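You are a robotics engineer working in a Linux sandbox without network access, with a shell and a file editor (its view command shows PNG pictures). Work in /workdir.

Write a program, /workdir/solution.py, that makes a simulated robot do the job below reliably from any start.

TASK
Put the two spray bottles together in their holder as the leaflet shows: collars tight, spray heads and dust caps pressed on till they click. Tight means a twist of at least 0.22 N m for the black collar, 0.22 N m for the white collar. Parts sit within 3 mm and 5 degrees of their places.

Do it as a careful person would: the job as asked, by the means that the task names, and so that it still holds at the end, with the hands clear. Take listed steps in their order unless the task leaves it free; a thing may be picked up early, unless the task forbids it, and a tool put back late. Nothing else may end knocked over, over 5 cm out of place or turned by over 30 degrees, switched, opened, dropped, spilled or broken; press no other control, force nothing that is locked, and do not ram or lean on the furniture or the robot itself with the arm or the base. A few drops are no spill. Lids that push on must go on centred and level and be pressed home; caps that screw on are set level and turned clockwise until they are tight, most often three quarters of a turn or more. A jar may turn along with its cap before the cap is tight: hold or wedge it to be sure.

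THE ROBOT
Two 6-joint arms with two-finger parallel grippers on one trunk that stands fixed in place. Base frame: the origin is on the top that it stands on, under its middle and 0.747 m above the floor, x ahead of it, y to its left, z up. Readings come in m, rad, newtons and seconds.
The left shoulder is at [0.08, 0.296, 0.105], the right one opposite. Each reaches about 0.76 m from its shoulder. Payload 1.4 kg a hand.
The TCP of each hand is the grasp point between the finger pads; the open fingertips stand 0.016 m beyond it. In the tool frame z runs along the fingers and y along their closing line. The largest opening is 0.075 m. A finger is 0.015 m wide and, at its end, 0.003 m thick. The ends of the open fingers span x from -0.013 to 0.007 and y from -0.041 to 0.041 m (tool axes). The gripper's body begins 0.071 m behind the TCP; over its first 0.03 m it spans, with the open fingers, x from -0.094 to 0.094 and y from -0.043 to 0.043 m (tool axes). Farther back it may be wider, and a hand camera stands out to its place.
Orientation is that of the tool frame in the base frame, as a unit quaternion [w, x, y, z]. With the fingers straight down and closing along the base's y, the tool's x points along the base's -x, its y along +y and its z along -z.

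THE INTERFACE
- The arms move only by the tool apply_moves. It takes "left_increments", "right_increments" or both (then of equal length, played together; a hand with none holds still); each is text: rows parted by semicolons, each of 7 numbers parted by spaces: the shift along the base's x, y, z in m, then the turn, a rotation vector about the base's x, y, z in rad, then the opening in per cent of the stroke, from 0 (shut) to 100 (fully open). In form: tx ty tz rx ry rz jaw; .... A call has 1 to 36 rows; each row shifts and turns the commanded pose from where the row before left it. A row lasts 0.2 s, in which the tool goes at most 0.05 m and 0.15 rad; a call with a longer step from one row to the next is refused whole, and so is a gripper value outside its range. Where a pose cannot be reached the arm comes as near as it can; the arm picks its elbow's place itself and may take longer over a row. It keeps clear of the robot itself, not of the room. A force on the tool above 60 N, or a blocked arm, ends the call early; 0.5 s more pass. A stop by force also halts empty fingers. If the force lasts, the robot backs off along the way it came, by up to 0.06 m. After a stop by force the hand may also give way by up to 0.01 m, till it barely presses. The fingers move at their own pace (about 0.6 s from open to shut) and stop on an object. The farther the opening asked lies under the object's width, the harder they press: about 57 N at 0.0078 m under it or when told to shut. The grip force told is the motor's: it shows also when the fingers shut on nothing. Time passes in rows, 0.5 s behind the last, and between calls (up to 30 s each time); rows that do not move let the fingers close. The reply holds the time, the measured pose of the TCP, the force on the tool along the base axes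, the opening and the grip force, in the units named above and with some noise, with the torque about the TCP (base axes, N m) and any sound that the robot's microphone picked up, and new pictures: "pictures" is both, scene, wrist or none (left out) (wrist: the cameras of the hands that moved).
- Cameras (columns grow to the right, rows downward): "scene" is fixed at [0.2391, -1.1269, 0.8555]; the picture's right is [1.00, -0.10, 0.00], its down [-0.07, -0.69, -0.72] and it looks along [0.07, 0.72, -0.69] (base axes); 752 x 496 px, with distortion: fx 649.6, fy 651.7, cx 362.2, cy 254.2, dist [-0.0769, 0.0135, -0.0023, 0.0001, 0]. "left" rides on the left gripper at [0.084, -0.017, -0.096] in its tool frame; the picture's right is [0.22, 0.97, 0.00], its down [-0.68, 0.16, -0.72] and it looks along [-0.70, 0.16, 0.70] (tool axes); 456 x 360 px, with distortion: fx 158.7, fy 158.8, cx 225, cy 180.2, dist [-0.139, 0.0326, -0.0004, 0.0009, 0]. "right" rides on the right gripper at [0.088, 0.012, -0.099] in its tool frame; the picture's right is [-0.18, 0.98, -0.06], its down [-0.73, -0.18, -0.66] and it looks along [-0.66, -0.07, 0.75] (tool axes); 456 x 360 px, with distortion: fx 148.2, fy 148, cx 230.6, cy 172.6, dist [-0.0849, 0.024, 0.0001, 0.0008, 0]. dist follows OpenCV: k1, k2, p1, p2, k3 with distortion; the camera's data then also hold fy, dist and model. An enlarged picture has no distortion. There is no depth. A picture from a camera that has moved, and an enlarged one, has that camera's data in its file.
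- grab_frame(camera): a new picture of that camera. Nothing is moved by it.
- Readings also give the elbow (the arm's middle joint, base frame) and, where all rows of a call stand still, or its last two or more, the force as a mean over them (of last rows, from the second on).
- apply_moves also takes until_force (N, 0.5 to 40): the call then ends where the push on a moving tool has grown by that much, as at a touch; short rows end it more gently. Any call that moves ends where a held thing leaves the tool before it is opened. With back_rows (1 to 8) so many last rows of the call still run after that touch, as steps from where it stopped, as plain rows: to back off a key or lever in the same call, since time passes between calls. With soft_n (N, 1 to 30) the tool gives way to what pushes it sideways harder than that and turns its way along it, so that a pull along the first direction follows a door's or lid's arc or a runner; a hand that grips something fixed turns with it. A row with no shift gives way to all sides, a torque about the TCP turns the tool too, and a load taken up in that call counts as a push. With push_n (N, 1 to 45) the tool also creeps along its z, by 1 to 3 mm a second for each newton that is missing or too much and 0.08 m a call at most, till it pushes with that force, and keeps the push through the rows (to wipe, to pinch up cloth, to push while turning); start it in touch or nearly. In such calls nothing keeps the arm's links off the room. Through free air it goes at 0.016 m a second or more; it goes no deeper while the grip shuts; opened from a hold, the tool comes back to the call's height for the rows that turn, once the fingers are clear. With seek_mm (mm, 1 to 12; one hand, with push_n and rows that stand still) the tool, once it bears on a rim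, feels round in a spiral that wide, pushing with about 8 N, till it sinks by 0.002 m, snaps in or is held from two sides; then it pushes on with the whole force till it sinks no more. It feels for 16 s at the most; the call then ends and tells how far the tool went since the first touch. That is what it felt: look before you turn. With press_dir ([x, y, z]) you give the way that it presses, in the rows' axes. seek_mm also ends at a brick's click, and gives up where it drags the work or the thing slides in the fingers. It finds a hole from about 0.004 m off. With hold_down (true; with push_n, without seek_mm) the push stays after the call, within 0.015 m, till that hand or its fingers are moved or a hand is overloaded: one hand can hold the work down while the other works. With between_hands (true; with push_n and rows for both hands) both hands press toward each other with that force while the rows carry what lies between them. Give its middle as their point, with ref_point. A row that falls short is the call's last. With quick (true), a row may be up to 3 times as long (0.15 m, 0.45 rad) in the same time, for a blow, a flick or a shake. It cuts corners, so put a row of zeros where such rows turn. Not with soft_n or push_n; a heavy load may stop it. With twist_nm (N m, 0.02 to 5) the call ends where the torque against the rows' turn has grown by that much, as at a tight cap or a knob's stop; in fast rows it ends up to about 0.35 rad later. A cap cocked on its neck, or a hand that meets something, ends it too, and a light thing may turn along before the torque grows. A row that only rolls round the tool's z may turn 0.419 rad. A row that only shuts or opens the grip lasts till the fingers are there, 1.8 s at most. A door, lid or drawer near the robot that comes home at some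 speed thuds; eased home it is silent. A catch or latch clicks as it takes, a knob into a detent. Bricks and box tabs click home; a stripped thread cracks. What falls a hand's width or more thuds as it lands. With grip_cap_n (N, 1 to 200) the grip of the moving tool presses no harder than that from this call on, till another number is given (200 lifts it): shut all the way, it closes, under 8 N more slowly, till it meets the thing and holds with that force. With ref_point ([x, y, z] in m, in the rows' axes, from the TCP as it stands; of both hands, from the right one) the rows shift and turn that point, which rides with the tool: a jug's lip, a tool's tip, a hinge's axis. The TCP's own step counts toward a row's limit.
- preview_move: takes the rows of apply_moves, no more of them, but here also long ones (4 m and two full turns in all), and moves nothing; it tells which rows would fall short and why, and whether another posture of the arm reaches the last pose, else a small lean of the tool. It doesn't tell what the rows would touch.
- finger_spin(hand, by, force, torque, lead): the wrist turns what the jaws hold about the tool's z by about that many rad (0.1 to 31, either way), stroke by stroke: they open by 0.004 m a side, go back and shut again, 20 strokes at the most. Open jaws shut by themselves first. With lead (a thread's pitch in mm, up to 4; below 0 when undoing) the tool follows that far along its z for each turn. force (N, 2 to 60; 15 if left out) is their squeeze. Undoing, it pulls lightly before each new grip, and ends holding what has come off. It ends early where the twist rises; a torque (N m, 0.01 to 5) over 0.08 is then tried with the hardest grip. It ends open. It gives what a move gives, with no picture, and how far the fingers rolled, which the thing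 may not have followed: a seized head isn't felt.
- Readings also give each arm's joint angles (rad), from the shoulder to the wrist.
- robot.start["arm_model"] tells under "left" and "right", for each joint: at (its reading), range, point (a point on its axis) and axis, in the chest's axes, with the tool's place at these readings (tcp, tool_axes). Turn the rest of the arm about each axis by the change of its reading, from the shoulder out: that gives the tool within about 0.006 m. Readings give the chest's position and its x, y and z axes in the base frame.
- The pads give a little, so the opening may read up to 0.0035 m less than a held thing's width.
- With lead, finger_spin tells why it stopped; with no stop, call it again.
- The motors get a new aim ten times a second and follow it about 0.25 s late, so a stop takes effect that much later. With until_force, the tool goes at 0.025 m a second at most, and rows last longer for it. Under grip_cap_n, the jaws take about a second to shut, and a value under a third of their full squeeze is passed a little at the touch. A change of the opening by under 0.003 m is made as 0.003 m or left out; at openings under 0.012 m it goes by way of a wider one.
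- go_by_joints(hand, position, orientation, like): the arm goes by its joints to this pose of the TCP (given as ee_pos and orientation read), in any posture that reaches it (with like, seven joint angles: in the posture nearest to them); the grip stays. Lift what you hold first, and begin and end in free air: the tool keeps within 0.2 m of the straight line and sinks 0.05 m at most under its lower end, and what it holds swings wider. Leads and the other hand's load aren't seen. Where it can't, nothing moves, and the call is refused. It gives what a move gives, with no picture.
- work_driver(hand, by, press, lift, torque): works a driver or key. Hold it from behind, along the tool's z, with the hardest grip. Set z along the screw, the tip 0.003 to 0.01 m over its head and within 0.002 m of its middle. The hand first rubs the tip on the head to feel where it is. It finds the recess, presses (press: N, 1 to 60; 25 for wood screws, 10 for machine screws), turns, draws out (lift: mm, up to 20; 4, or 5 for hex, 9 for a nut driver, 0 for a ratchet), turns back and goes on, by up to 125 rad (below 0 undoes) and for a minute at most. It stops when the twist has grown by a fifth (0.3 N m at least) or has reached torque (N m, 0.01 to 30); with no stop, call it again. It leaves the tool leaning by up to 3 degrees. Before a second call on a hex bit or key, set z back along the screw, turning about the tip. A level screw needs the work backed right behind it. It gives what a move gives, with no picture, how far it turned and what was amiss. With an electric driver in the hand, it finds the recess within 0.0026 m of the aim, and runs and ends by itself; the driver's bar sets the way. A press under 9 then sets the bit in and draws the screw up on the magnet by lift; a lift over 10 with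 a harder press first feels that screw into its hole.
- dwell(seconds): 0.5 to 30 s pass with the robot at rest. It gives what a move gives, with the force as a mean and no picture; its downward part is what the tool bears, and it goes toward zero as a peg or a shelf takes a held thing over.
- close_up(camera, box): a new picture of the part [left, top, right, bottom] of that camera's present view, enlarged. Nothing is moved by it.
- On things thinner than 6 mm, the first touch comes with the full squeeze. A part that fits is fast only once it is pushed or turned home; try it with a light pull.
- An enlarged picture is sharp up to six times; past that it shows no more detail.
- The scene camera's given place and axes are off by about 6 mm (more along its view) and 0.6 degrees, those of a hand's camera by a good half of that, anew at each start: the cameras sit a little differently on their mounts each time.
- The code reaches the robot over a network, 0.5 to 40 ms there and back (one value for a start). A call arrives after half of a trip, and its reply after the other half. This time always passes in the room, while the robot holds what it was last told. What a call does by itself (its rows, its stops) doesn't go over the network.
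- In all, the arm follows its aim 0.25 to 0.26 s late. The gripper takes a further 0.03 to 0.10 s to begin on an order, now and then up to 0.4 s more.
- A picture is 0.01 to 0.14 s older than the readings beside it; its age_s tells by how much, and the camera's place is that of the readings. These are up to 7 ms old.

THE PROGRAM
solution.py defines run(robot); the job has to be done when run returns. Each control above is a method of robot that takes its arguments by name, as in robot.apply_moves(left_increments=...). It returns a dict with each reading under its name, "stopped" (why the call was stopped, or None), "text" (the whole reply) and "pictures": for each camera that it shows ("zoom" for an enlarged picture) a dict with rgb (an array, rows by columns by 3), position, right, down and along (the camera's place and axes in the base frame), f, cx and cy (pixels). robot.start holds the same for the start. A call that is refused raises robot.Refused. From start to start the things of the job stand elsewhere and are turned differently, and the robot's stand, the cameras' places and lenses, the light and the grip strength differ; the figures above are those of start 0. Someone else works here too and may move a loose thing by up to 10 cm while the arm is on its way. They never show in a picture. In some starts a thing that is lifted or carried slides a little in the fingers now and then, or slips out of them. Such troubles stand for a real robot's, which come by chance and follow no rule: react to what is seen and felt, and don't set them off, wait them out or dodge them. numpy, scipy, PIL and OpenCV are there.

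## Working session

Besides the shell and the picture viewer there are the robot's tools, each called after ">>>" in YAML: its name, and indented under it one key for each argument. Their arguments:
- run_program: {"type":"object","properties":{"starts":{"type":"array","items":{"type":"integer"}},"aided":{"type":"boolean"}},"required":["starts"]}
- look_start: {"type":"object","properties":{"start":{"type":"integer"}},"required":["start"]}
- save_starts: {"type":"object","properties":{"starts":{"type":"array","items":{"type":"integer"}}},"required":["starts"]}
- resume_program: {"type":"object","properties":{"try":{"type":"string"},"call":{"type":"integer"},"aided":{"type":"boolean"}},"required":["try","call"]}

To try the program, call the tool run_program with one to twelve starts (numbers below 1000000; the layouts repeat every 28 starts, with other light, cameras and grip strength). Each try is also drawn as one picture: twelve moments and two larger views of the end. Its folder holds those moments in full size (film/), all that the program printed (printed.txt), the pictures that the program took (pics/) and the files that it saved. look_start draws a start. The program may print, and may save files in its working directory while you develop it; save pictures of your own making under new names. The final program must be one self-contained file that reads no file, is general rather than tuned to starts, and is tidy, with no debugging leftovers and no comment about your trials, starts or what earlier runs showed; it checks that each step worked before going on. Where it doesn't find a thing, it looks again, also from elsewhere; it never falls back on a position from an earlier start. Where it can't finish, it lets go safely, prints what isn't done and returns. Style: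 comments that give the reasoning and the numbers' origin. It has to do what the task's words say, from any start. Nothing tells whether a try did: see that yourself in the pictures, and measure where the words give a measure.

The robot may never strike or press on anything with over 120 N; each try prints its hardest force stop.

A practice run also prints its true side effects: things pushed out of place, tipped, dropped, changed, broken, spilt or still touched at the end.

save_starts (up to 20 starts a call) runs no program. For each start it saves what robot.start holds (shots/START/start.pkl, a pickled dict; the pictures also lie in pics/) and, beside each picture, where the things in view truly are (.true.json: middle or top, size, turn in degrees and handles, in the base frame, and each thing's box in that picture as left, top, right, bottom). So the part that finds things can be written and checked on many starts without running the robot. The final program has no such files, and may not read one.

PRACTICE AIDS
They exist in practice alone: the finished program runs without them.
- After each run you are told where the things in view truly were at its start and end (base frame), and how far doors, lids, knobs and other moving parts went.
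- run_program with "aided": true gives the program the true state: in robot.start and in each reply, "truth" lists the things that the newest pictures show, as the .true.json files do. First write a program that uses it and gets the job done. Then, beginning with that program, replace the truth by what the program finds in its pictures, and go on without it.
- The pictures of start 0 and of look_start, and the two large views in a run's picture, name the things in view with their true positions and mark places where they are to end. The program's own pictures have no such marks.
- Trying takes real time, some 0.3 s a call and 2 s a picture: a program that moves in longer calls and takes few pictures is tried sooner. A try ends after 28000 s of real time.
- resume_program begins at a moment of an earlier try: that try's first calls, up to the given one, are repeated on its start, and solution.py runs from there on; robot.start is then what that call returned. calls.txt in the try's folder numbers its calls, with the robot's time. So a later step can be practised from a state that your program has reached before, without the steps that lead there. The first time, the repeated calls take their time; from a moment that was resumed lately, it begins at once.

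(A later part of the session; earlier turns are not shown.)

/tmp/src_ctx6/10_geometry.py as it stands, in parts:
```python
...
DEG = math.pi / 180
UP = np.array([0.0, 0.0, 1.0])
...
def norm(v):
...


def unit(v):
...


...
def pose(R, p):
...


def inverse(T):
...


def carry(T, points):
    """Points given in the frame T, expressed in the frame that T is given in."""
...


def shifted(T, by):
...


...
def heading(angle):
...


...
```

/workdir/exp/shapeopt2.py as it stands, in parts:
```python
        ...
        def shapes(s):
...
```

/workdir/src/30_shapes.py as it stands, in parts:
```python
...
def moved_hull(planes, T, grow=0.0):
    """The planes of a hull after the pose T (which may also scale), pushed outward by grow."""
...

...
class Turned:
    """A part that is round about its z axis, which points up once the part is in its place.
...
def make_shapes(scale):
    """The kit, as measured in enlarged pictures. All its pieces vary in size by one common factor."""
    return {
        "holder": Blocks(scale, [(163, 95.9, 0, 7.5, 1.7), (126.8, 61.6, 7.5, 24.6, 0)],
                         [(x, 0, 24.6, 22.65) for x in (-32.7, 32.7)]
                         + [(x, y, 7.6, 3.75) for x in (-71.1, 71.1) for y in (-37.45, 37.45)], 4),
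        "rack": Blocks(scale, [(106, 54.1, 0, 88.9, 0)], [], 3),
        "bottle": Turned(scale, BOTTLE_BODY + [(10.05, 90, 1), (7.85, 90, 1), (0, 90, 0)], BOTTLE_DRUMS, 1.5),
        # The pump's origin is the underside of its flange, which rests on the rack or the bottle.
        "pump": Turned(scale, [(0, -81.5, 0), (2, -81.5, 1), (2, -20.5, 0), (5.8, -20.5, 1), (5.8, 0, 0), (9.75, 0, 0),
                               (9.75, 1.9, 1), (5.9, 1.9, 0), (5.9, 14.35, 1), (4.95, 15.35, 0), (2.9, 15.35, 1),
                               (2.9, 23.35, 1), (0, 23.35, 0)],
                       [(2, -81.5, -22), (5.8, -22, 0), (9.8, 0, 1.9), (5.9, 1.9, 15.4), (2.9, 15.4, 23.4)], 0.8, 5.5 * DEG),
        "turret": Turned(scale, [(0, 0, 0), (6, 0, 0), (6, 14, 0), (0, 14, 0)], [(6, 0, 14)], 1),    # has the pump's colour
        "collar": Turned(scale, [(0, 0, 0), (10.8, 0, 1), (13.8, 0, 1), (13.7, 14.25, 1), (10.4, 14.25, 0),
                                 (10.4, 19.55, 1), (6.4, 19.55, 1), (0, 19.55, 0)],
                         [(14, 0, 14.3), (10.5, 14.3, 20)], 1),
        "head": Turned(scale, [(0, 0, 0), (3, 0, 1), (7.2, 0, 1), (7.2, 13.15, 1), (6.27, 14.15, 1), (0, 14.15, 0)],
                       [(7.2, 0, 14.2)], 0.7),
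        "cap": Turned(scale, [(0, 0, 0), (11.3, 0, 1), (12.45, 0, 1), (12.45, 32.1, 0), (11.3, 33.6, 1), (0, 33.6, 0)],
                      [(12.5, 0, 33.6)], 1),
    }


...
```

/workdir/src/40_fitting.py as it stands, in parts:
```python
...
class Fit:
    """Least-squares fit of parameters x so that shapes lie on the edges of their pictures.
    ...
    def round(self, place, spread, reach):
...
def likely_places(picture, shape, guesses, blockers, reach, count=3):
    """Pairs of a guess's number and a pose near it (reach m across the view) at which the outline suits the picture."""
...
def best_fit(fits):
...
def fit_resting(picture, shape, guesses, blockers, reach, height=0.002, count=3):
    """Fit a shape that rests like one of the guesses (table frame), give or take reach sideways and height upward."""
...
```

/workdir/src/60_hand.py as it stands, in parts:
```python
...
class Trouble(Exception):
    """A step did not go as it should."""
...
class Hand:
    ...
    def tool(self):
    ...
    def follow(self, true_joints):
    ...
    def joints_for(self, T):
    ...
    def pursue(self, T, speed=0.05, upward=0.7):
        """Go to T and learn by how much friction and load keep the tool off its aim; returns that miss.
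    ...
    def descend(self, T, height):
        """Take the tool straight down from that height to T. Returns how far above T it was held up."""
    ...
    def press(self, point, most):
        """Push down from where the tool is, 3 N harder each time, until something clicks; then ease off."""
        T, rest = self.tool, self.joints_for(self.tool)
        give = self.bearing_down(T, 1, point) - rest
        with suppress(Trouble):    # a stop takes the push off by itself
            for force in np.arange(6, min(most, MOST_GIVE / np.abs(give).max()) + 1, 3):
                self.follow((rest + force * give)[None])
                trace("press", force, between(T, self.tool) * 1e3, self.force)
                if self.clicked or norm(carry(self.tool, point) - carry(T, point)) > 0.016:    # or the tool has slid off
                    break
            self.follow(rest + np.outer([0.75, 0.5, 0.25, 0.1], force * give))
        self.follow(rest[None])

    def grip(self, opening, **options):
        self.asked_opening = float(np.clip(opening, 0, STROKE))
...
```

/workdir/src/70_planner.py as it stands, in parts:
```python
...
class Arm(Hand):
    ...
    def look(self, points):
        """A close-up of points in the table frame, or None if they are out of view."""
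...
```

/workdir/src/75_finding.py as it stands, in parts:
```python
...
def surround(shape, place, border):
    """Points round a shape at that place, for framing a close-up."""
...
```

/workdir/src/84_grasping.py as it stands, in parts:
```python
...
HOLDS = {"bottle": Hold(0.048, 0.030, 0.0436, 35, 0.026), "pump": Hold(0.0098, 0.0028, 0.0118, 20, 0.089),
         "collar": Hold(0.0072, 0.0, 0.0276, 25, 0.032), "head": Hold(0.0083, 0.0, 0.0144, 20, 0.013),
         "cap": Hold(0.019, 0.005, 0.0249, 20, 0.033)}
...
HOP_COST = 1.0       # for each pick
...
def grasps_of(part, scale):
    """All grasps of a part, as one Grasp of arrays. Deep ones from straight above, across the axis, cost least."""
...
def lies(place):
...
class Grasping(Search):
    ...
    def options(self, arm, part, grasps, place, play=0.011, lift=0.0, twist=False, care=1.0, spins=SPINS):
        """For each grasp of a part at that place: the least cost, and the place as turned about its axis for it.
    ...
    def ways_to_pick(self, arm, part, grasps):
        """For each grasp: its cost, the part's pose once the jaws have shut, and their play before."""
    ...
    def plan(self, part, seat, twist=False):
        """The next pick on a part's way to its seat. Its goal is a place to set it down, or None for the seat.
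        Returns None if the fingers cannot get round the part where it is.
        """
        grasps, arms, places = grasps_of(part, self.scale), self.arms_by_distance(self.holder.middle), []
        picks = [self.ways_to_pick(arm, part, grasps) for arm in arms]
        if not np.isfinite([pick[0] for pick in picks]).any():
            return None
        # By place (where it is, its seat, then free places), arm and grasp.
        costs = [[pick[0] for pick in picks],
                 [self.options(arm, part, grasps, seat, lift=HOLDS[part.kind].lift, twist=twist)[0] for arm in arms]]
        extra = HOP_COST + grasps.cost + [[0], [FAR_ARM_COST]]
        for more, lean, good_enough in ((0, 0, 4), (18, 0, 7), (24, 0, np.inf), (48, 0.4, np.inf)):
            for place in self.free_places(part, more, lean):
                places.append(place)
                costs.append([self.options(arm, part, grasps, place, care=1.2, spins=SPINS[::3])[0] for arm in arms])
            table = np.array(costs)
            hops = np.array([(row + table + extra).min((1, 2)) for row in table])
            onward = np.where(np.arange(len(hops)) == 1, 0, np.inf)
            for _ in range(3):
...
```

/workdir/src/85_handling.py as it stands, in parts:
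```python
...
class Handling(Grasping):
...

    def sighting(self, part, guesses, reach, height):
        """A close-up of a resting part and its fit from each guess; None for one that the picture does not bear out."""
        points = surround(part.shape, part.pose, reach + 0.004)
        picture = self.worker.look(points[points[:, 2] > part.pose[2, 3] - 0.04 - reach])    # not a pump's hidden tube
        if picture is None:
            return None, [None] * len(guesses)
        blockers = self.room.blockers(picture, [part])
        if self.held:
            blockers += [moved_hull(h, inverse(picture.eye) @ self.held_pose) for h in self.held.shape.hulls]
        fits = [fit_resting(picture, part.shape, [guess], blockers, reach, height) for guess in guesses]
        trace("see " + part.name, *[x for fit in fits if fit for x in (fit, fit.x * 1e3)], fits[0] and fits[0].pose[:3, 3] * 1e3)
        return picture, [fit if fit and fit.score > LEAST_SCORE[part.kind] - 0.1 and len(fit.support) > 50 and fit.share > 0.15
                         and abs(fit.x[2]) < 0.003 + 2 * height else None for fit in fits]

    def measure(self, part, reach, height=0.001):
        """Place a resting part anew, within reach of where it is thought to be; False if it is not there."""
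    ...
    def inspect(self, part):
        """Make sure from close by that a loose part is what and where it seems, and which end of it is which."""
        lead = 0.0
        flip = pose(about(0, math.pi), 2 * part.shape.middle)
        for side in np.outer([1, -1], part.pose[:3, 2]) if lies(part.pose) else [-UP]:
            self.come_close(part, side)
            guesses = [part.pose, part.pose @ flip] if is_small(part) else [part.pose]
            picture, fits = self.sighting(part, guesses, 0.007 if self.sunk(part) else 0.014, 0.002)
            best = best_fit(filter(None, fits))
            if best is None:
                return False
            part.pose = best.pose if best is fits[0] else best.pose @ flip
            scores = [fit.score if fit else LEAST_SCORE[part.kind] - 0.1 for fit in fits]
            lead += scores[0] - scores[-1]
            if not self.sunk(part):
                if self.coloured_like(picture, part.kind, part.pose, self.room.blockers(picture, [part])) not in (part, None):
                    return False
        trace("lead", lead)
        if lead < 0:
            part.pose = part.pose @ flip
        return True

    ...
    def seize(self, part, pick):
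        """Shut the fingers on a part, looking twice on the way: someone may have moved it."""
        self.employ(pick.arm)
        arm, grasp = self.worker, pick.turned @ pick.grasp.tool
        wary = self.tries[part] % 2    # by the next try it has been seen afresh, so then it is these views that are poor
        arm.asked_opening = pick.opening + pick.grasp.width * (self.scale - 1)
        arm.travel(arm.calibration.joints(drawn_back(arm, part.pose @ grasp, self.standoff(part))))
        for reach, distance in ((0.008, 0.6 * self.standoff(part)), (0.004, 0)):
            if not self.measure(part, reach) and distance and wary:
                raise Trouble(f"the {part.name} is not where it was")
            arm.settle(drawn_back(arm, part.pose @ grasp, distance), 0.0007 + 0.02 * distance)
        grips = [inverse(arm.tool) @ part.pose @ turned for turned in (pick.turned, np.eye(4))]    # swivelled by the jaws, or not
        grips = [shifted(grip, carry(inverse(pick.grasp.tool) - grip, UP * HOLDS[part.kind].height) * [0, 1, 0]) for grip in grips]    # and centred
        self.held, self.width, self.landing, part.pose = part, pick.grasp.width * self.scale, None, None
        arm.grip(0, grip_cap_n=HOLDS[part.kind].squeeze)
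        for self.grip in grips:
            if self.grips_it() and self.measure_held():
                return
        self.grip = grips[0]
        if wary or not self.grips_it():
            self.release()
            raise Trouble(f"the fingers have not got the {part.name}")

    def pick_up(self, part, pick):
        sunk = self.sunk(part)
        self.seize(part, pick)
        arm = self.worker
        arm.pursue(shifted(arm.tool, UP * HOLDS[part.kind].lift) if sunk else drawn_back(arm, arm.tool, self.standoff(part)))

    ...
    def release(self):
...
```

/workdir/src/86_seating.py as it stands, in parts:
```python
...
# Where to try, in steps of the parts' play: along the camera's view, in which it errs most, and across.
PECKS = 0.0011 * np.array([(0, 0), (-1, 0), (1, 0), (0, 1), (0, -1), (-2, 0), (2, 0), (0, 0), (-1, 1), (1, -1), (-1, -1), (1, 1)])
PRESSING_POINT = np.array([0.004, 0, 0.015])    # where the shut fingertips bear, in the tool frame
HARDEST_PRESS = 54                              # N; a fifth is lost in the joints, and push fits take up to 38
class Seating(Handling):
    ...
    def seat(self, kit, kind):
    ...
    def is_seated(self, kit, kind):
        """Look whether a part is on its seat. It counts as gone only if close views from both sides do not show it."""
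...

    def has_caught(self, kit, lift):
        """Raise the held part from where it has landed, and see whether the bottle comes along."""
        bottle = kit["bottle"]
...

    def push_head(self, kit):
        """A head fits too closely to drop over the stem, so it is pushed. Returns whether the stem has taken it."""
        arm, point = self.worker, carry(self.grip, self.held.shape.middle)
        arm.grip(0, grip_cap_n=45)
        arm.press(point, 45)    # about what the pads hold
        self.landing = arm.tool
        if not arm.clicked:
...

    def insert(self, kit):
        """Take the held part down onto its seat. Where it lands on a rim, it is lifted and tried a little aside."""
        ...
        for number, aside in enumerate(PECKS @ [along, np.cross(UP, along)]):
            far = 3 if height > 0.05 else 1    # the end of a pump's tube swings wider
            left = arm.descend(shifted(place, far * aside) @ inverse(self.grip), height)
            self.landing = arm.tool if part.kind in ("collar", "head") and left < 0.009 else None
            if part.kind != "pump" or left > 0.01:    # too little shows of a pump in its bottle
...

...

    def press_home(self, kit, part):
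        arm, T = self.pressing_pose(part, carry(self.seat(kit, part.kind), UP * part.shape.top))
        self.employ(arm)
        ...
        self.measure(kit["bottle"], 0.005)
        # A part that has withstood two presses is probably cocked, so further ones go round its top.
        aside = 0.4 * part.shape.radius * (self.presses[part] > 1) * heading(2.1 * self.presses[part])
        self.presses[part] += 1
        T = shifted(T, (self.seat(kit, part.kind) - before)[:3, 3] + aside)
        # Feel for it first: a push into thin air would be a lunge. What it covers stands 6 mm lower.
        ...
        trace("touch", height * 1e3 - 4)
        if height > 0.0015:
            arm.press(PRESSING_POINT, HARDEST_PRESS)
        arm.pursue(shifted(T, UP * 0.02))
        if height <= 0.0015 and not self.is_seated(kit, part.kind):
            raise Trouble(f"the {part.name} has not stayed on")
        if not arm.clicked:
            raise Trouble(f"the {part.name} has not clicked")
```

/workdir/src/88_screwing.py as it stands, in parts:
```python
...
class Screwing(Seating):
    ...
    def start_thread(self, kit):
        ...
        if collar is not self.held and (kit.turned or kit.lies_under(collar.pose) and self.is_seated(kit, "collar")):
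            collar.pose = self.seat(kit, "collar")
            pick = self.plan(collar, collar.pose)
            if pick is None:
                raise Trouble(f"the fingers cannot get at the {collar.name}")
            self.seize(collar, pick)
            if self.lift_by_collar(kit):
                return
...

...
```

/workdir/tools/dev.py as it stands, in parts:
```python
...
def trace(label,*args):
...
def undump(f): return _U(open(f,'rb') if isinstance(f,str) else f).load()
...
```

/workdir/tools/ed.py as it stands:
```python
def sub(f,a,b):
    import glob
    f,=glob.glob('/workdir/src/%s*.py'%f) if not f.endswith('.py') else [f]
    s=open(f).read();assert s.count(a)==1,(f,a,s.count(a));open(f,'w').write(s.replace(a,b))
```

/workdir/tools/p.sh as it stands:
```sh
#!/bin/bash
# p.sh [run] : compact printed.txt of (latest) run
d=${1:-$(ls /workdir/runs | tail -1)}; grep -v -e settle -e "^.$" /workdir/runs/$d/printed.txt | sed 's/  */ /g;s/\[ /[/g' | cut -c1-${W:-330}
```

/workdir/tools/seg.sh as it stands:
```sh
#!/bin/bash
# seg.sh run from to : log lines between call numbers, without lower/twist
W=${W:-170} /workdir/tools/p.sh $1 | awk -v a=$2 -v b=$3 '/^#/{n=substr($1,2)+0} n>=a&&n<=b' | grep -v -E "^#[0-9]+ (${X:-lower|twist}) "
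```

```bash
cd /workdir && cat > /tmp/a.py <<'E'
exec(open('/workdir/tools/lib.py').read())
for run,ck,k in(('037_start172','head0_658',0),('037_start172','head0_663',0),('037_start177','head0_670',0),('037_start175','head1_855',1)):
    job=undump('runs/%s/ck_%s.pkl'%(run,ck)); kit=job.kits[k]; part=kit['head']
    g=grasps_of(part,job.scale); tilt=np.round(np.arctan2(g.tool[:,0,2],-g.tool[:,2,2])/DEG).astype(int)
    print(run,k,'socket',kit.socket,'part',part.pose[:3,3],part.pose[:3,2],[(t.name,t.pose[:3,3].round(3).tolist()) for t in kit.values() if t.pose is not None])
    arm=job.worker
    c=job.ways_to_pick(arm,part,g)[0]; print(' pick',arm.side,{int(t):round(float(c[tilt==t].min()),1) for t in np.unique(tilt[np.isfinite(c)])})
    c=job.options(arm,part,g,job.seat(kit,'head'),lift=HOLDS['head'].lift)[0]
    print('  seat',arm.side,{int(t):round(float(c[tilt==t].min()),1) for t in np.unique(tilt[np.isfinite(c)])})
E
python /tmp/a.py; tools/seg.sh 037_start172 658 700 | cut -c1-190;  tools/seg.sh 037_start177 670 680 | cut -c1-190
```

```text
037_start172 0 socket [ 0.237 -0.277  0.008] part [ 0.186 -0.088  0.   ] [0. 0. 1.] [('amber bottle', [0.238, -0.277, 0.008]), ('black head', [0.186, -0.088, 0.0]), ('grey cap', [0.321, -0.361, 0.011])]
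 pick right {-35: 0.3, -30: 0.3, -25: 0.2, -20: 0.2, -15: 0.2, -10: 0.1, -5: 0.1, 0: 0.1, 5: 0.1, 10: 0.1, 15: 0.1, 20: 0.1, 25: 0.1, 30: 0.2, 35: 0.2, 40: 0.2, 45: 0.3}
  seat right {-40: 0.9, -35: 0.8, -30: 0.7, -25: 0.7, -20: 0.7, -15: 0.8, 0: 0.5, 5: 0.4, 10: 0.2, 15: 0.1, 20: 0.1, 25: 0.1, 30: 0.1, 35: 0.1, 40: 0.2, 45: 0.3, 50: 0.4, 55: 0.5, 60: 0.6, 65: 0.9}
037_start172 0 socket [ 0.237 -0.277  0.008] part [ 0.186 -0.088  0.013] [ 0. -0. -1.] [('amber bottle', [0.237, -0.276, 0.008]), ('black head', [0.186, -0.088, 0.013]), ('grey cap', [0.321, -0.361, 0.011])]
 pick right {-175: 0.2, -170: 0.2, -165: 0.2, 160: 0.3, 165: 0.2, 170: 0.2, 175: 0.2, 180: 0.2}
  seat right {-40: 0.9, -35: 0.8, -30: 0.7, -25: 0.7, -20: 0.7, -15: 0.8, 0: 0.5, 5: 0.4, 10: 0.2, 15: 0.1, 20: 0.1, 25: 0.1, 30: 0.1, 35: 0.1, 40: 0.2, 45: 0.3, 50: 0.4, 55: 0.5, 60: 0.7, 65: 0.9}
037_start177 0 socket [ 0.314 -0.326  0.008] part [ 0.424 -0.508 -0.001] [0. 0. 1.] [('amber bottle', [0.315, -0.326, 0.007]), ('black head', [0.424, -0.508, -0.001]), ('grey cap', [0.611, -0.484, 0.009])]
 pick right {-35: 0.4, -30: 0.4, -25: 0.3, -20: 0.3, -15: 0.3, -10: 0.2, -5: 0.2, 0: 0.2, 5: 0.2, 10: 0.2, 15: 0.2, 20: 0.2, 25: 0.2, 30: 0.2, 35: 0.2, 40: 0.2, 45: 0.2}
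  seat right {-85: 1.4, -80: 1.1, -75: 0.9, -70: 0.8, -65: 0.7, -60: 0.7, -55: 0.6, -50: 0.5, -45: 0.5, -40: 0.4, -35: 0.4, -30: 0.3, -25: 0.3, -20: 0.3, -15: 0.3, -10: 0.3, -5: 0.4, 0: 0.2, 5: 0.1, 10: 0.1, 15: 0.1, 20: 0.1, 25: 0.1, 30: 0.1, 35: 0.1, 40: 0.1, 45: 0.1, 50: 0.1, 55: 0.1, 60: 0.1, 65: 0.1, 70: 0.3, 75: 0.5, 80: 0.8, 85: 1.1}
037_start175 1 socket [0.243 0.273 0.008] part [0.159 0.243 0.001] [0. 0. 1.] [('blue bottle', [0.243, 0.273, 0.01]), ('white head', [0.159, 0.243, 0.001]), ('clear cap', [0.194, 0.06, 0.015])]
 pick left {}
  seat left {-75: 1.1, -70: 1.1, -65: 1.0, -60: 0.9, -55: 0.8, -50: 0.7, -45: 0.7, -40: 0.6, -35: 0.6, -30: 0.5, -25: 0.5, -20: 0.6, -15: 0.6, -10: 0.6, -5: 0.6, 0: 0.4, 5: 0.2, 10: 0.1, 15: 0.1, 20: 0.1, 25: 0.1, 30: 0.1, 35: 0.1, 40: 0.2, 45: 0.2, 50: 0.4, 55: 0.5, 60: 0.6, 65: 0.8, 70: 1.1}
#658 see blue bottle [f118 s0.53 sh0.84 su0.4] [1.11 0.77 0.81 -0.72] [281.14 -323.23 8.58]
CHECKPOINT head0_658 658 real 1175
#660 see black head [f119 s0.70 sh1.00 su0.0] [-0.01 -0.13 -0.02 -0. ] [f120 s0.70 sh1.00 su0.5] [-0.03 -0.15 -0.91 0.33] [186. -87.84 -0. ]
#660 lead -0.002
black head: no grasp takes the black head to its place
#660 TROUBLE TRUE [0.183, -0.089, 0.004] z[-0.003, 0.011] yaw -144 tilt 0
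#662 see amber bottle [f121 s0.46 sh0.82 su0.2] [0.16 1.03 0.46 -0.22] [237.46 -276.02 8.22]
#663 see blue bottle [f122 s0.45 sh0.67 su0.3] [0.78 1.67 0.59 0.4 ] [280.81 -322.33 8.36]
CHECKPOINT head0_663 663 real 1200
#665 see black head [f123 s0.66 sh1.00 su0.0] [0.21 0.68 -0.01 0.01] [f124 s0.70 sh1.00 su0.4] [0.22 0.69 0.76 -0.33] [186.19 -87.18 12.83]
#665 lead -0.043
#665 plan black head right goal 1 tilt 15 w 0.014 costs [0.19 0.1 0.28 0. ] play 0.012
#667 see black head [f125 s0.01 sh1.00 su0.3] [5.35 8.08 0.01 0. ] [191.56 -79.09 -0.13]
#670 see black head [f126 s0.01 sh1.00 su0.2] [1.15 6.69 0.01 -0. ] [187.36 -80.48 -0.13]
black head: the fingers have not got the black head
#676 TROUBLE TRUE [0.125, -0.023, 0.004] z[-0.003, 0.011] yaw -144 tilt 0
#679 see amber bottle [f127 s0.54 sh0.83 su0.1] [0.16 0.62 0.1 0.56] [237.47 -276.43 7.86]
#680 see blue bottle [f128 s0.50 sh0.81 su0.5] [0.38 1.15 1.09 -1.06] [280.4 -322.85 8.86]
CHECKPOINT head0_680 680 real 1215
#682 see black head [f129 s0.00 sh1.00 su0.3] [3.08 -9.13 -0.02 0.01] [f130 s0.00 sh1.00 su0.3] [9.52 1.11 0. -0.02] [189.16 -96.21 -0.14]
#690 is black head [f132 s0.74 sh1.00 su0.1]
#690 found black head [128.78 -21.71 7.1 ] [0. 0. 1.] TRUE [0.125, -0.023, 0.004] z[-0.003, 0.011] yaw -144 tilt 0
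#690 scan 0 []
#692 see black head [f133 s0.65 sh1.00 su0.1] [-0.65 0.91 0.07 0.06] [f134 s0.65 sh1.00 su0.4] [-0.69 0.95 -0.77 0.36] [128.13 -20.8 0.3 ]
#692 lead -0.002
black head: no grasp takes the black head to its place
#692 TROUBLE TRUE [0.125, -0.023, 0.004] z[-0.003, 0.011] yaw -144 tilt 0
#694 see amber bottle [f135 s0.51 sh0.62 su0.8] [-0.4 2.54 1.58 0.51] [236.91 -274.52 9.34]
#695 see blue bottle [f136 s0.37 sh0.08 su0.1] [1.38 0.97 -0. -0. ] [281.41 -323.03 7.76]
#697 see blue bottle [f137 s0.46 sh0.79 su0.4] [0.74 0.5 0.75 0.72] [280.77 -323.5 8.52]
CHECKPOINT head0_697 697 real 1264
#699 see black head [f138 s0.62 sh1.00 su0.3] [-0.29 -1.2 0.69 -0.27] [f139 s0.82 sh1.00 su0.7] [-0.32 -1.19 1.47 -0.59] [127.8 -21.97 13.88]
#699 lead -0.200
#699 plan black head right goal 1 tilt 15 w 0.014 costs [0.23 0.12 0.13 0. ] play 0.012
#670 see blue bottle [f120 s0.47 sh0.83 su0.2] [0.43 -0.08 0.43 0.49] [364.64 -365.52 8.24]
CHECKPOINT head0_670 670 real 1120
#672 see black head [f121 s0.63 sh1.00 su0.1] [1.66 0.58 0.12 0.34] [f122 s0.63 sh1.00 su0.5] [1.67 0.56 -0.94 0.49] [425.18 -507.49 -0.89]
#672 lead -0.001
black head: no grasp takes the black head to its place
#672 TROUBLE TRUE [0.444, -0.501, 0.003] z[-0.004, 0.01] yaw 172 tilt 0
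#675 see amber bottle [f123 s0.37 sh0.82 su0.5] [1.92 0.69 -0.97 1.46] [315.97 -325.3 6.84]
#676 see blue bottle [f124 s0.40 sh0.15 su0.3] [1.61 0.47 0.62 -0.24] [365.81 -364.97 8.43]
CHECKPOINT head0_676 676 real 1152
#678 see black head [f125 s0.49 sh1.00 su0.2] [1.26 0.79 0.37 0.55] [f126 s0.68 sh1.00 su0.8] [0.87 0.93 1.57 0.78] [426.44 -506.72 12.22]
#678 lead -0.195
#678 plan black head right goal 1 tilt 5 w 0.014 costs [0.25 0.11 0.04 0. ] play 0.012
#680 see black head [f127 s0.65 sh1.00 su0.4] [-1.98 -1.65 -0.36 0.77] [424.08 -508.22 -0.75]
```

```bash
cd /workdir && grep -n "class Thing" -A14 src/*.py | cut -d- -f3- | head -20; python - <<'E'
exec(open('/workdir/tools/ed.py').read())
# which way up
sub('85','''        lead = 0.0
''','''        lead = 0.06 * part.pose[2, 2]    # a head looks much the same either way up, but seldom stands on its top
''')
sub('85','if lies(part.pose) else [-UP]:','if lies(part.pose) else [unit(self.worker.links.foot - part.middle)]:')
# vanished
sub('85','''        return picture, [fit if fit and''','''        part.vanished = all(fit and fit.score < 0.12 and fit.share > 0.5 for fit in fits)
        return picture, [fit if fit and''')
sub('85','if not self.measure(part, reach) and distance and wary:','if not self.measure(part, reach) and (part.vanished or distance and wary):')
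sub('85','''    def pick_up(self, part, pick):''','''    def seize_in_place(self, part, place):
        part.pose = place
        pick = self.plan(part, place)
        if pick is None:
            raise Trouble(f"the fingers cannot get at the {part.name}")
        self.seize(part, pick)

    def pick_up(self, part, pick):''')
sub('88','''            collar.pose = self.seat(kit, "collar")
            pick = self.plan(collar, collar.pose)
            if pick is None:
                raise Trouble(f"the fingers cannot get at the {collar.name}")
            self.seize(collar, pick)
''','''            self.seize_in_place(collar, self.seat(kit, "collar"))
''')
# head grips
sub('84','''        extra = HOP_COST''','''        if part.kind == "head":    # only from 5 degrees back to 25 forward can the wrist push hard, and the camera aim well
            tilts = np.arctan2(grasps.tool[:, 0, 2], -grasps.tool[:, 2, 2])
            costs[1] += np.clip(np.abs(tilts / DEG - 10) - 15, 0, 25) / 4
        extra = HOP_COST''')
sub('84','''                 [self.options(arm, part, grasps, seat, lift=HOLDS[part.kind].lift, twist=twist)[0] for arm in arms]]''',
'''                 np.array([self.options(arm, part, grasps, seat, lift=HOLDS[part.kind].lift, twist=twist)[0] for arm in arms])]''')
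sub('30','''        "collar": Turned(''','''        "stem": Turned(scale, [(0, 10, 0), (5.9, 10, 0), (5.9, 14.35, 1), (4.95, 15.35, 0), (2.9, 15.35, 1), (2.9, 22.7, 0),
                               (2.3, 23.35, 1), (0, 23.35, 0)], [(5.9, 10, 15.4), (2.9, 15.4, 23.4)], 0.5),    # what a collar leaves in sight
        "collar": Turned(''')
sub('86','''PECKS = 0.0011 * np.array([(0, 0), (-1, 0), (1, 0), (0, 1), (0, -1), (-2, 0), (2, 0), (0, 0), (-1, 1), (1, -1), (-1, -1), (1, 1)])''',
'''PECKS = 0.0011 * np.array([(0, 0), (-1, 0), (1, 0), (2, 0), (0, 1), (0, -1), (-2, 0), (0, 0), (3, 0), (-3, 0),
                           (-1.4, 1), (1.4, -1), (-1.4, -1), (1.4, 1)])''')
sub('86','''    def has_caught(self''','''    def pinpoint(self, kit):
        """How far what the held head or cap goes over stands off the bottle's axis; it has play, and the bottle may lean."""
        arm, for_head = self.worker, self.held.kind == "head"
        shape, place = self.shapes["stem" if for_head else "collar"], self.seat(kit, "pump" if for_head else "collar")
        picture = arm.look(surround(shape, place, 0.008))
        if picture is None:
            return np.zeros(3)
        to_camera, blockers = inverse(picture.eye), self.blockers(picture, kit["bottle"])
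        fit = best_fit(Fit([(picture, shape, blockers)], lambda x: [to_camera @ shifted(place, x)], [0.001] * 3, (picture.eye @ T - place)[:3, 3])
                       for _, T in likely_places(picture, shape, [to_camera @ place], blockers, 0.004))
        trace("pinpoint", fit, fit and fit.x * 1e3)
        return fit.x * [1, 1, 0] if fit and fit.score > 0.25 and fit.share > 0.3 else np.zeros(3)

    def has_caught(self''')
sub('85','''        blockers = self.room.blockers(picture, [part])
        if self.held:
            blockers += [moved_hull(h, inverse(picture.eye) @ self.held_pose) for h in self.held.shape.hulls]
        fits = [fit_resting(picture, part.shape, [guess], blockers, reach, height) for guess in guesses]
''','''        fits = [fit_resting(picture, part.shape, [guess], self.blockers(picture, part), reach, height) for guess in guesses]
''')
sub('85','''    def sighting(self''','''    def blockers(self, picture, part):
        """What may hide a resting part: the other things on the map, and the one in the hand."""
        held = [moved_hull(h, inverse(picture.eye) @ self.held_pose) for h in self.held.shape.hulls] if self.held else []
        return self.room.blockers(picture, [part]) + held

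    def sighting(self''')
sub('86','''            far = 3 if height > 0.05 else 1    # the end of a pump's tube swings wider
            left = arm.descend(shifted(place, far * aside) @ inverse(self.grip), height)
''','''            if part.kind in ("head", "cap"):
                place[:3, 3] = self.seat(kit, part.kind)[:3, 3] + self.pinpoint(kit)
            far = 3 if height > 0.05 else 1    # the end of a pump's tube swings wider
            left = arm.descend(shifted(place, far * aside) @ inverse(self.grip), height)
''')
sub('86','''        arm.grip(0, grip_cap_n=45)
        arm.press(point, 45)    # about what the pads hold
''','''        arm.grip(0, grip_cap_n=50)
        arm.press(point, HARDEST_PRESS)
''')
sub('86','''    def press_home(self, kit, part):
        arm, T =''','''    def press_with_tips(self, kit, part):
        arm, T =''')
sub('86','''        # A part that has withstood two presses is probably cocked, so further ones go round its top.
        aside = 0.4 * part.shape.radius * (self.presses[part] > 1) * heading(2.1 * self.presses[part])
        self.presses[part] += 1
''','''        # A cap that has withstood two presses is probably cocked, so further ones go round its top.
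        aside = 0.004 * heading(2.1 * self.presses[part]) * (part.kind == "cap" and self.presses[part] > 2)
''')
sub('86','''        if height > 0.0015:
            arm.press(PRESSING_POINT, HARDEST_PRESS)
        arm.pursue(shifted(T, UP * 0.02))
        if height <= 0.0015 and not self.is_seated(kit, part.kind):
            raise Trouble(f"the {part.name} has not stayed on")
        if not arm.clicked:
            raise Trouble(f"the {part.name} has not clicked")
''','''        felt = height > 0.0015 and arm.press(PRESSING_POINT, HARDEST_PRESS)
        arm.pursue(shifted(T, UP * 0.02))
        if not (felt or arm.clicked or self.is_seated(kit, part.kind)):
            raise Trouble(f"the {part.name} has not stayed on")

    def press_home(self, kit, part):
        """Press on a head or cap that sits on its seat but has not clicked."""
        self.presses[part] += 1
        if part.kind == "cap" or self.presses[part] % 2:
            self.press_with_tips(kit, part)
        else:    # the fingertips may have cocked the head, and would slide off it; the pads set it straight
            self.seize_in_place(part, shifted(self.seat(kit, "head"), UP * 0.005))
            if not self.push_head(kit):
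                self.insert(kit)
            self.release()
        if not self.worker.clicked:
            raise Trouble(f"the {part.name} has not clicked")
''')
sub('60','''        """Push down from where the tool is, 3 N harder each time, until something clicks; then ease off."""
        T, rest = self.tool, self.joints_for(self.tool)
''','''        """Push down from where the tool is, 3 N harder each time, until something clicks. False if the tool slides off."""
        T, rest, borne = self.tool, self.joints_for(self.tool), False
''')
sub('60','''                if self.clicked or norm(carry(self.tool, point) - carry(T, point)) > 0.016:    # or the tool has slid off
                    break
''','''                borne = norm(carry(self.tool, point) - carry(T, point)) < 0.018    # 10 mm are the arm's own give
                if self.clicked or not borne:
                    break
''')
sub('60','''        self.follow(rest[None])
''','''        self.follow(rest[None])
        return borne
''')
E
X="lower|twist" tools/seg.sh 037_start175 335 356 | cut -c1-170;  X="lower|twist" tools/seg.sh 037_start175 545 606 | cut -c1-170;  X="lower|twist" tools/seg.sh 037_start175 645 693 | cut -c1-170
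```

```text
src/30_shapes.py:263:class Thing:
    """Something on the table. pose is None while it is in a hand or while its place is not known."""

    def __init__(self, name, shape, place=None):
        self.name, self.kind, self.shape, self.pose = name, name.split()[-1], shape, place
        self.last_seen = None

    @property
    def middle(self):
        return carry(self.pose, self.shape.middle)


#337 held black collar [f69 s0.56 sh0.81 su0.2] [0.07 -0. -0.09 0.17 -1.07 -0.02] w 27.800
#337 LEFT black collar 0.402 [0.02 -0.07 0.48] [0. 0. 0.] False
#337 thread 13
#342 see amber bottle [f70 s0.15 sh0.60 su0.4] [-0.82 1.94 0.86 -0.43] [f71 s0.41 sh0.53 su0.3] [-0.6 1.29 0.64 -0.25] [297.85 313.77 8.77]
#342 caught True
#343 held black collar [f72 s0.54 sh0.82 su0.3] [0.08 -0.02 -0.09 -0.88 6.68 0.07] w 27.500
#343 present [0.73 0.78] [0.28 -0.01 0.15 1.35 1.55 0.21]
#345 held amber bottle [f73 s0.46 sh0.88 su0.2] [-0.03 0.01 0.08 -0.27 2.32 0.03] w 27.300
#347 presented [f74 s0.72 sh1.00 su0.3] [10.26 -3.94 -14.18 -17.32 2.99 20.19]
#349 presented [f75 s0.68 sh1.00 su0.1] [1.2 -0.52 1.12 -0.14 0. 0.62]
black collar: a pose is out of reach
#353 TROUBLE TRUE [0.312, 0.089, 0.137] z[0.116, 0.157] yaw -19 tilt 86
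#355 held amber bottle [f76 s0.45 sh0.88 su0.2] [-0.05 0.01 0.04 0.97 -3.35 -0.09] w 27.300
CHECKPOINT bottle0_355 355 real 451
#547 held white collar [f110 s0.46 sh0.80 su0.3] [0.11 -0.05 -0.1 0.18 5.67 -0.04] w 27.800
#547 LEFT white collar -0.019 [-0.27 0.03 0.05] [0. 0. 0.] False
#547 thread 13
#552 see blue bottle [f111 s0.25 sh0.39 su0.4] [-3.74 -8.29 -0.66 0.35] [f112 s0.50 sh0.55 su0.8] [-0.98 1.06 1.67 -0.33] [239.59 265.4 7.82]
#552 caught True
#553 held white collar [f113 s0.50 sh0.84 su0.2] [0.01 0.01 0.1 -0.94 -5.98 0.17] w 27.500
#553 present [0.79 1.01] [0.23 0.03 0.2 1.62 1.51 0.37]
#555 held blue bottle [f114 s0.47 sh0.90 su0.4] [0.05 -0.05 -0.19 -0.37 -3.57 0.06] w 27.500
#557 presented [f115 s0.71 sh1.00 su0.7] [13.27 -6.27 -13.21 -12.53 -4.72 23.78]
#560 presented [f116 s0.71 sh1.00 su0.8] [1.01 -0.3 0.81 0.34 0.2 -1.48]
#564 presented [f117 s0.66 sh1.00 su1.2] [1.99 1.21 -0.22 -2.75 0.41 -4.89]
#579 held blue bottle [f118 s0.51 sh0.89 su1.1] [0.25 -0.04 -0.45 -0. -30.18 0.01] w 27.500
#581 presented [f119 s0.71 sh1.00 su0.9] [-0.03 2.74 1.03 11.1 1.06 -4.97]
#598 held blue bottle [f120 s0.51 sh0.89 su0.7] [0.19 -0.08 -0.31 -0.52 -13.71 0.07] w 27.300
#600 presented [f121 s0.67 sh1.00 su0.5] [0.08 1.5 -1.8 13.65 1.24 -4.1 ]
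white collar: a pose is out of reach
#603 TROUBLE TRUE [0.236, 0.124, 0.187] z[0.165, 0.208] yaw -172 tilt 81
#605 held blue bottle [f122 s0.48 sh0.89 su0.1] [-0.01 0.05 0.04 0.25 -3.23 -0.03] w 27.300
CHECKPOINT bottle1_605 605 real 998
#605 renew
#645 see blue bottle [f129 s0.20 sh0.45 su2.8] [2.32 0.6 5.57 -2.02] [f130 s0.50 sh0.67 su0.1] [-2.44 0.77 0.11 1.84] [246.16 273.43 14.18]
#645 caught True
#646 held white collar [f131 s0.47 sh0.81 su0.3] [-0.06 0.06 0.13 1.41 1.38 -0.24] w 27.300
#646 present [0.69 0.75] [0.2 0.06 0.18 1.68 1.53 -0.44]
#648 held blue bottle [f132 s0.46 sh0.88 su0.5] [0.02 -0.19 -0.26 2.24 -3.61 -0.4 ] w 27.300
#650 presented [f133 s0.73 sh1.00 su0.8] [13.31 -6.6 -14.09 -16.35 -5.91 26.11]
#655 presented [f134 s0.72 sh1.00 su0.8] [0.54 -0.15 1.18 2.95 0.61 -3.08]
#661 presented [f135 s0.69 sh1.00 su0.9] [2.04 1.91 0.42 -1.34 0.23 -4.97]
#680 held blue bottle [f136 s0.44 sh0.88 su0.7] [-0.01 -0.08 0.08 -5.38 -14.95 0.88] w 27.300
#682 presented [f137 s0.69 sh1.00 su0.4] [0.34 1.55 -0.97 11.34 0.66 6.39]
white collar: a pose is out of reach
#690 TROUBLE TRUE [0.195, 0.154, 0.166] z[0.147, 0.185] yaw -176 tilt 83
#692 held blue bottle [f138 s0.48 sh0.88 su0.2] [-0.02 0.03 0.06 0.62 -4.35 -0.1 ] w 27.300
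CHECKPOINT bottle1_692 692 real 1164
#692 renew
```

```bash
cd /workdir && wc -l src/*.py && cat tools/build.py && cat exp/full.py
```

```text
   109 src/10_geometry.py
    82 src/20_kinematics.py
   276 src/30_shapes.py
   220 src/40_fitting.py
    82 src/50_calibration.py
   193 src/60_hand.py
   262 src/70_planner.py
   186 src/75_finding.py
   185 src/80_survey.py
   169 src/82_search.py
   164 src/84_grasping.py
   220 src/85_handling.py
   163 src/86_seating.py
   190 src/88_screwing.py
   126 src/90_assembly.py
  2627 total
import sys,glob,base64,zlib,re
# build.py [extra.py] [run label]
s=''.join(open(f).read() for f in sorted(glob.glob('/workdir/src/[0-9]*.py')))+open('/workdir/tools/dev.py').read()
if len(sys.argv)>3:
    run,label=sys.argv[2:4]
    call=int(re.search(r'CHECKPOINT %s (\d+)'%label,open(f'/workdir/runs/{run}/printed.txt').read()).group(1))
    s+='_CK=%r\n_CALL=%d\n'%(base64.b64encode(zlib.compress(open(f'/workdir/runs/{run}/ck_{label}.pkl','rb').read())),call);print('call',call)
else: s+='_CK=None\n'
s+=open(sys.argv[1]).read()
open('/workdir/solution.py','w').write(s);compile(s,'solution.py','exec')
run=guarded(run)
```

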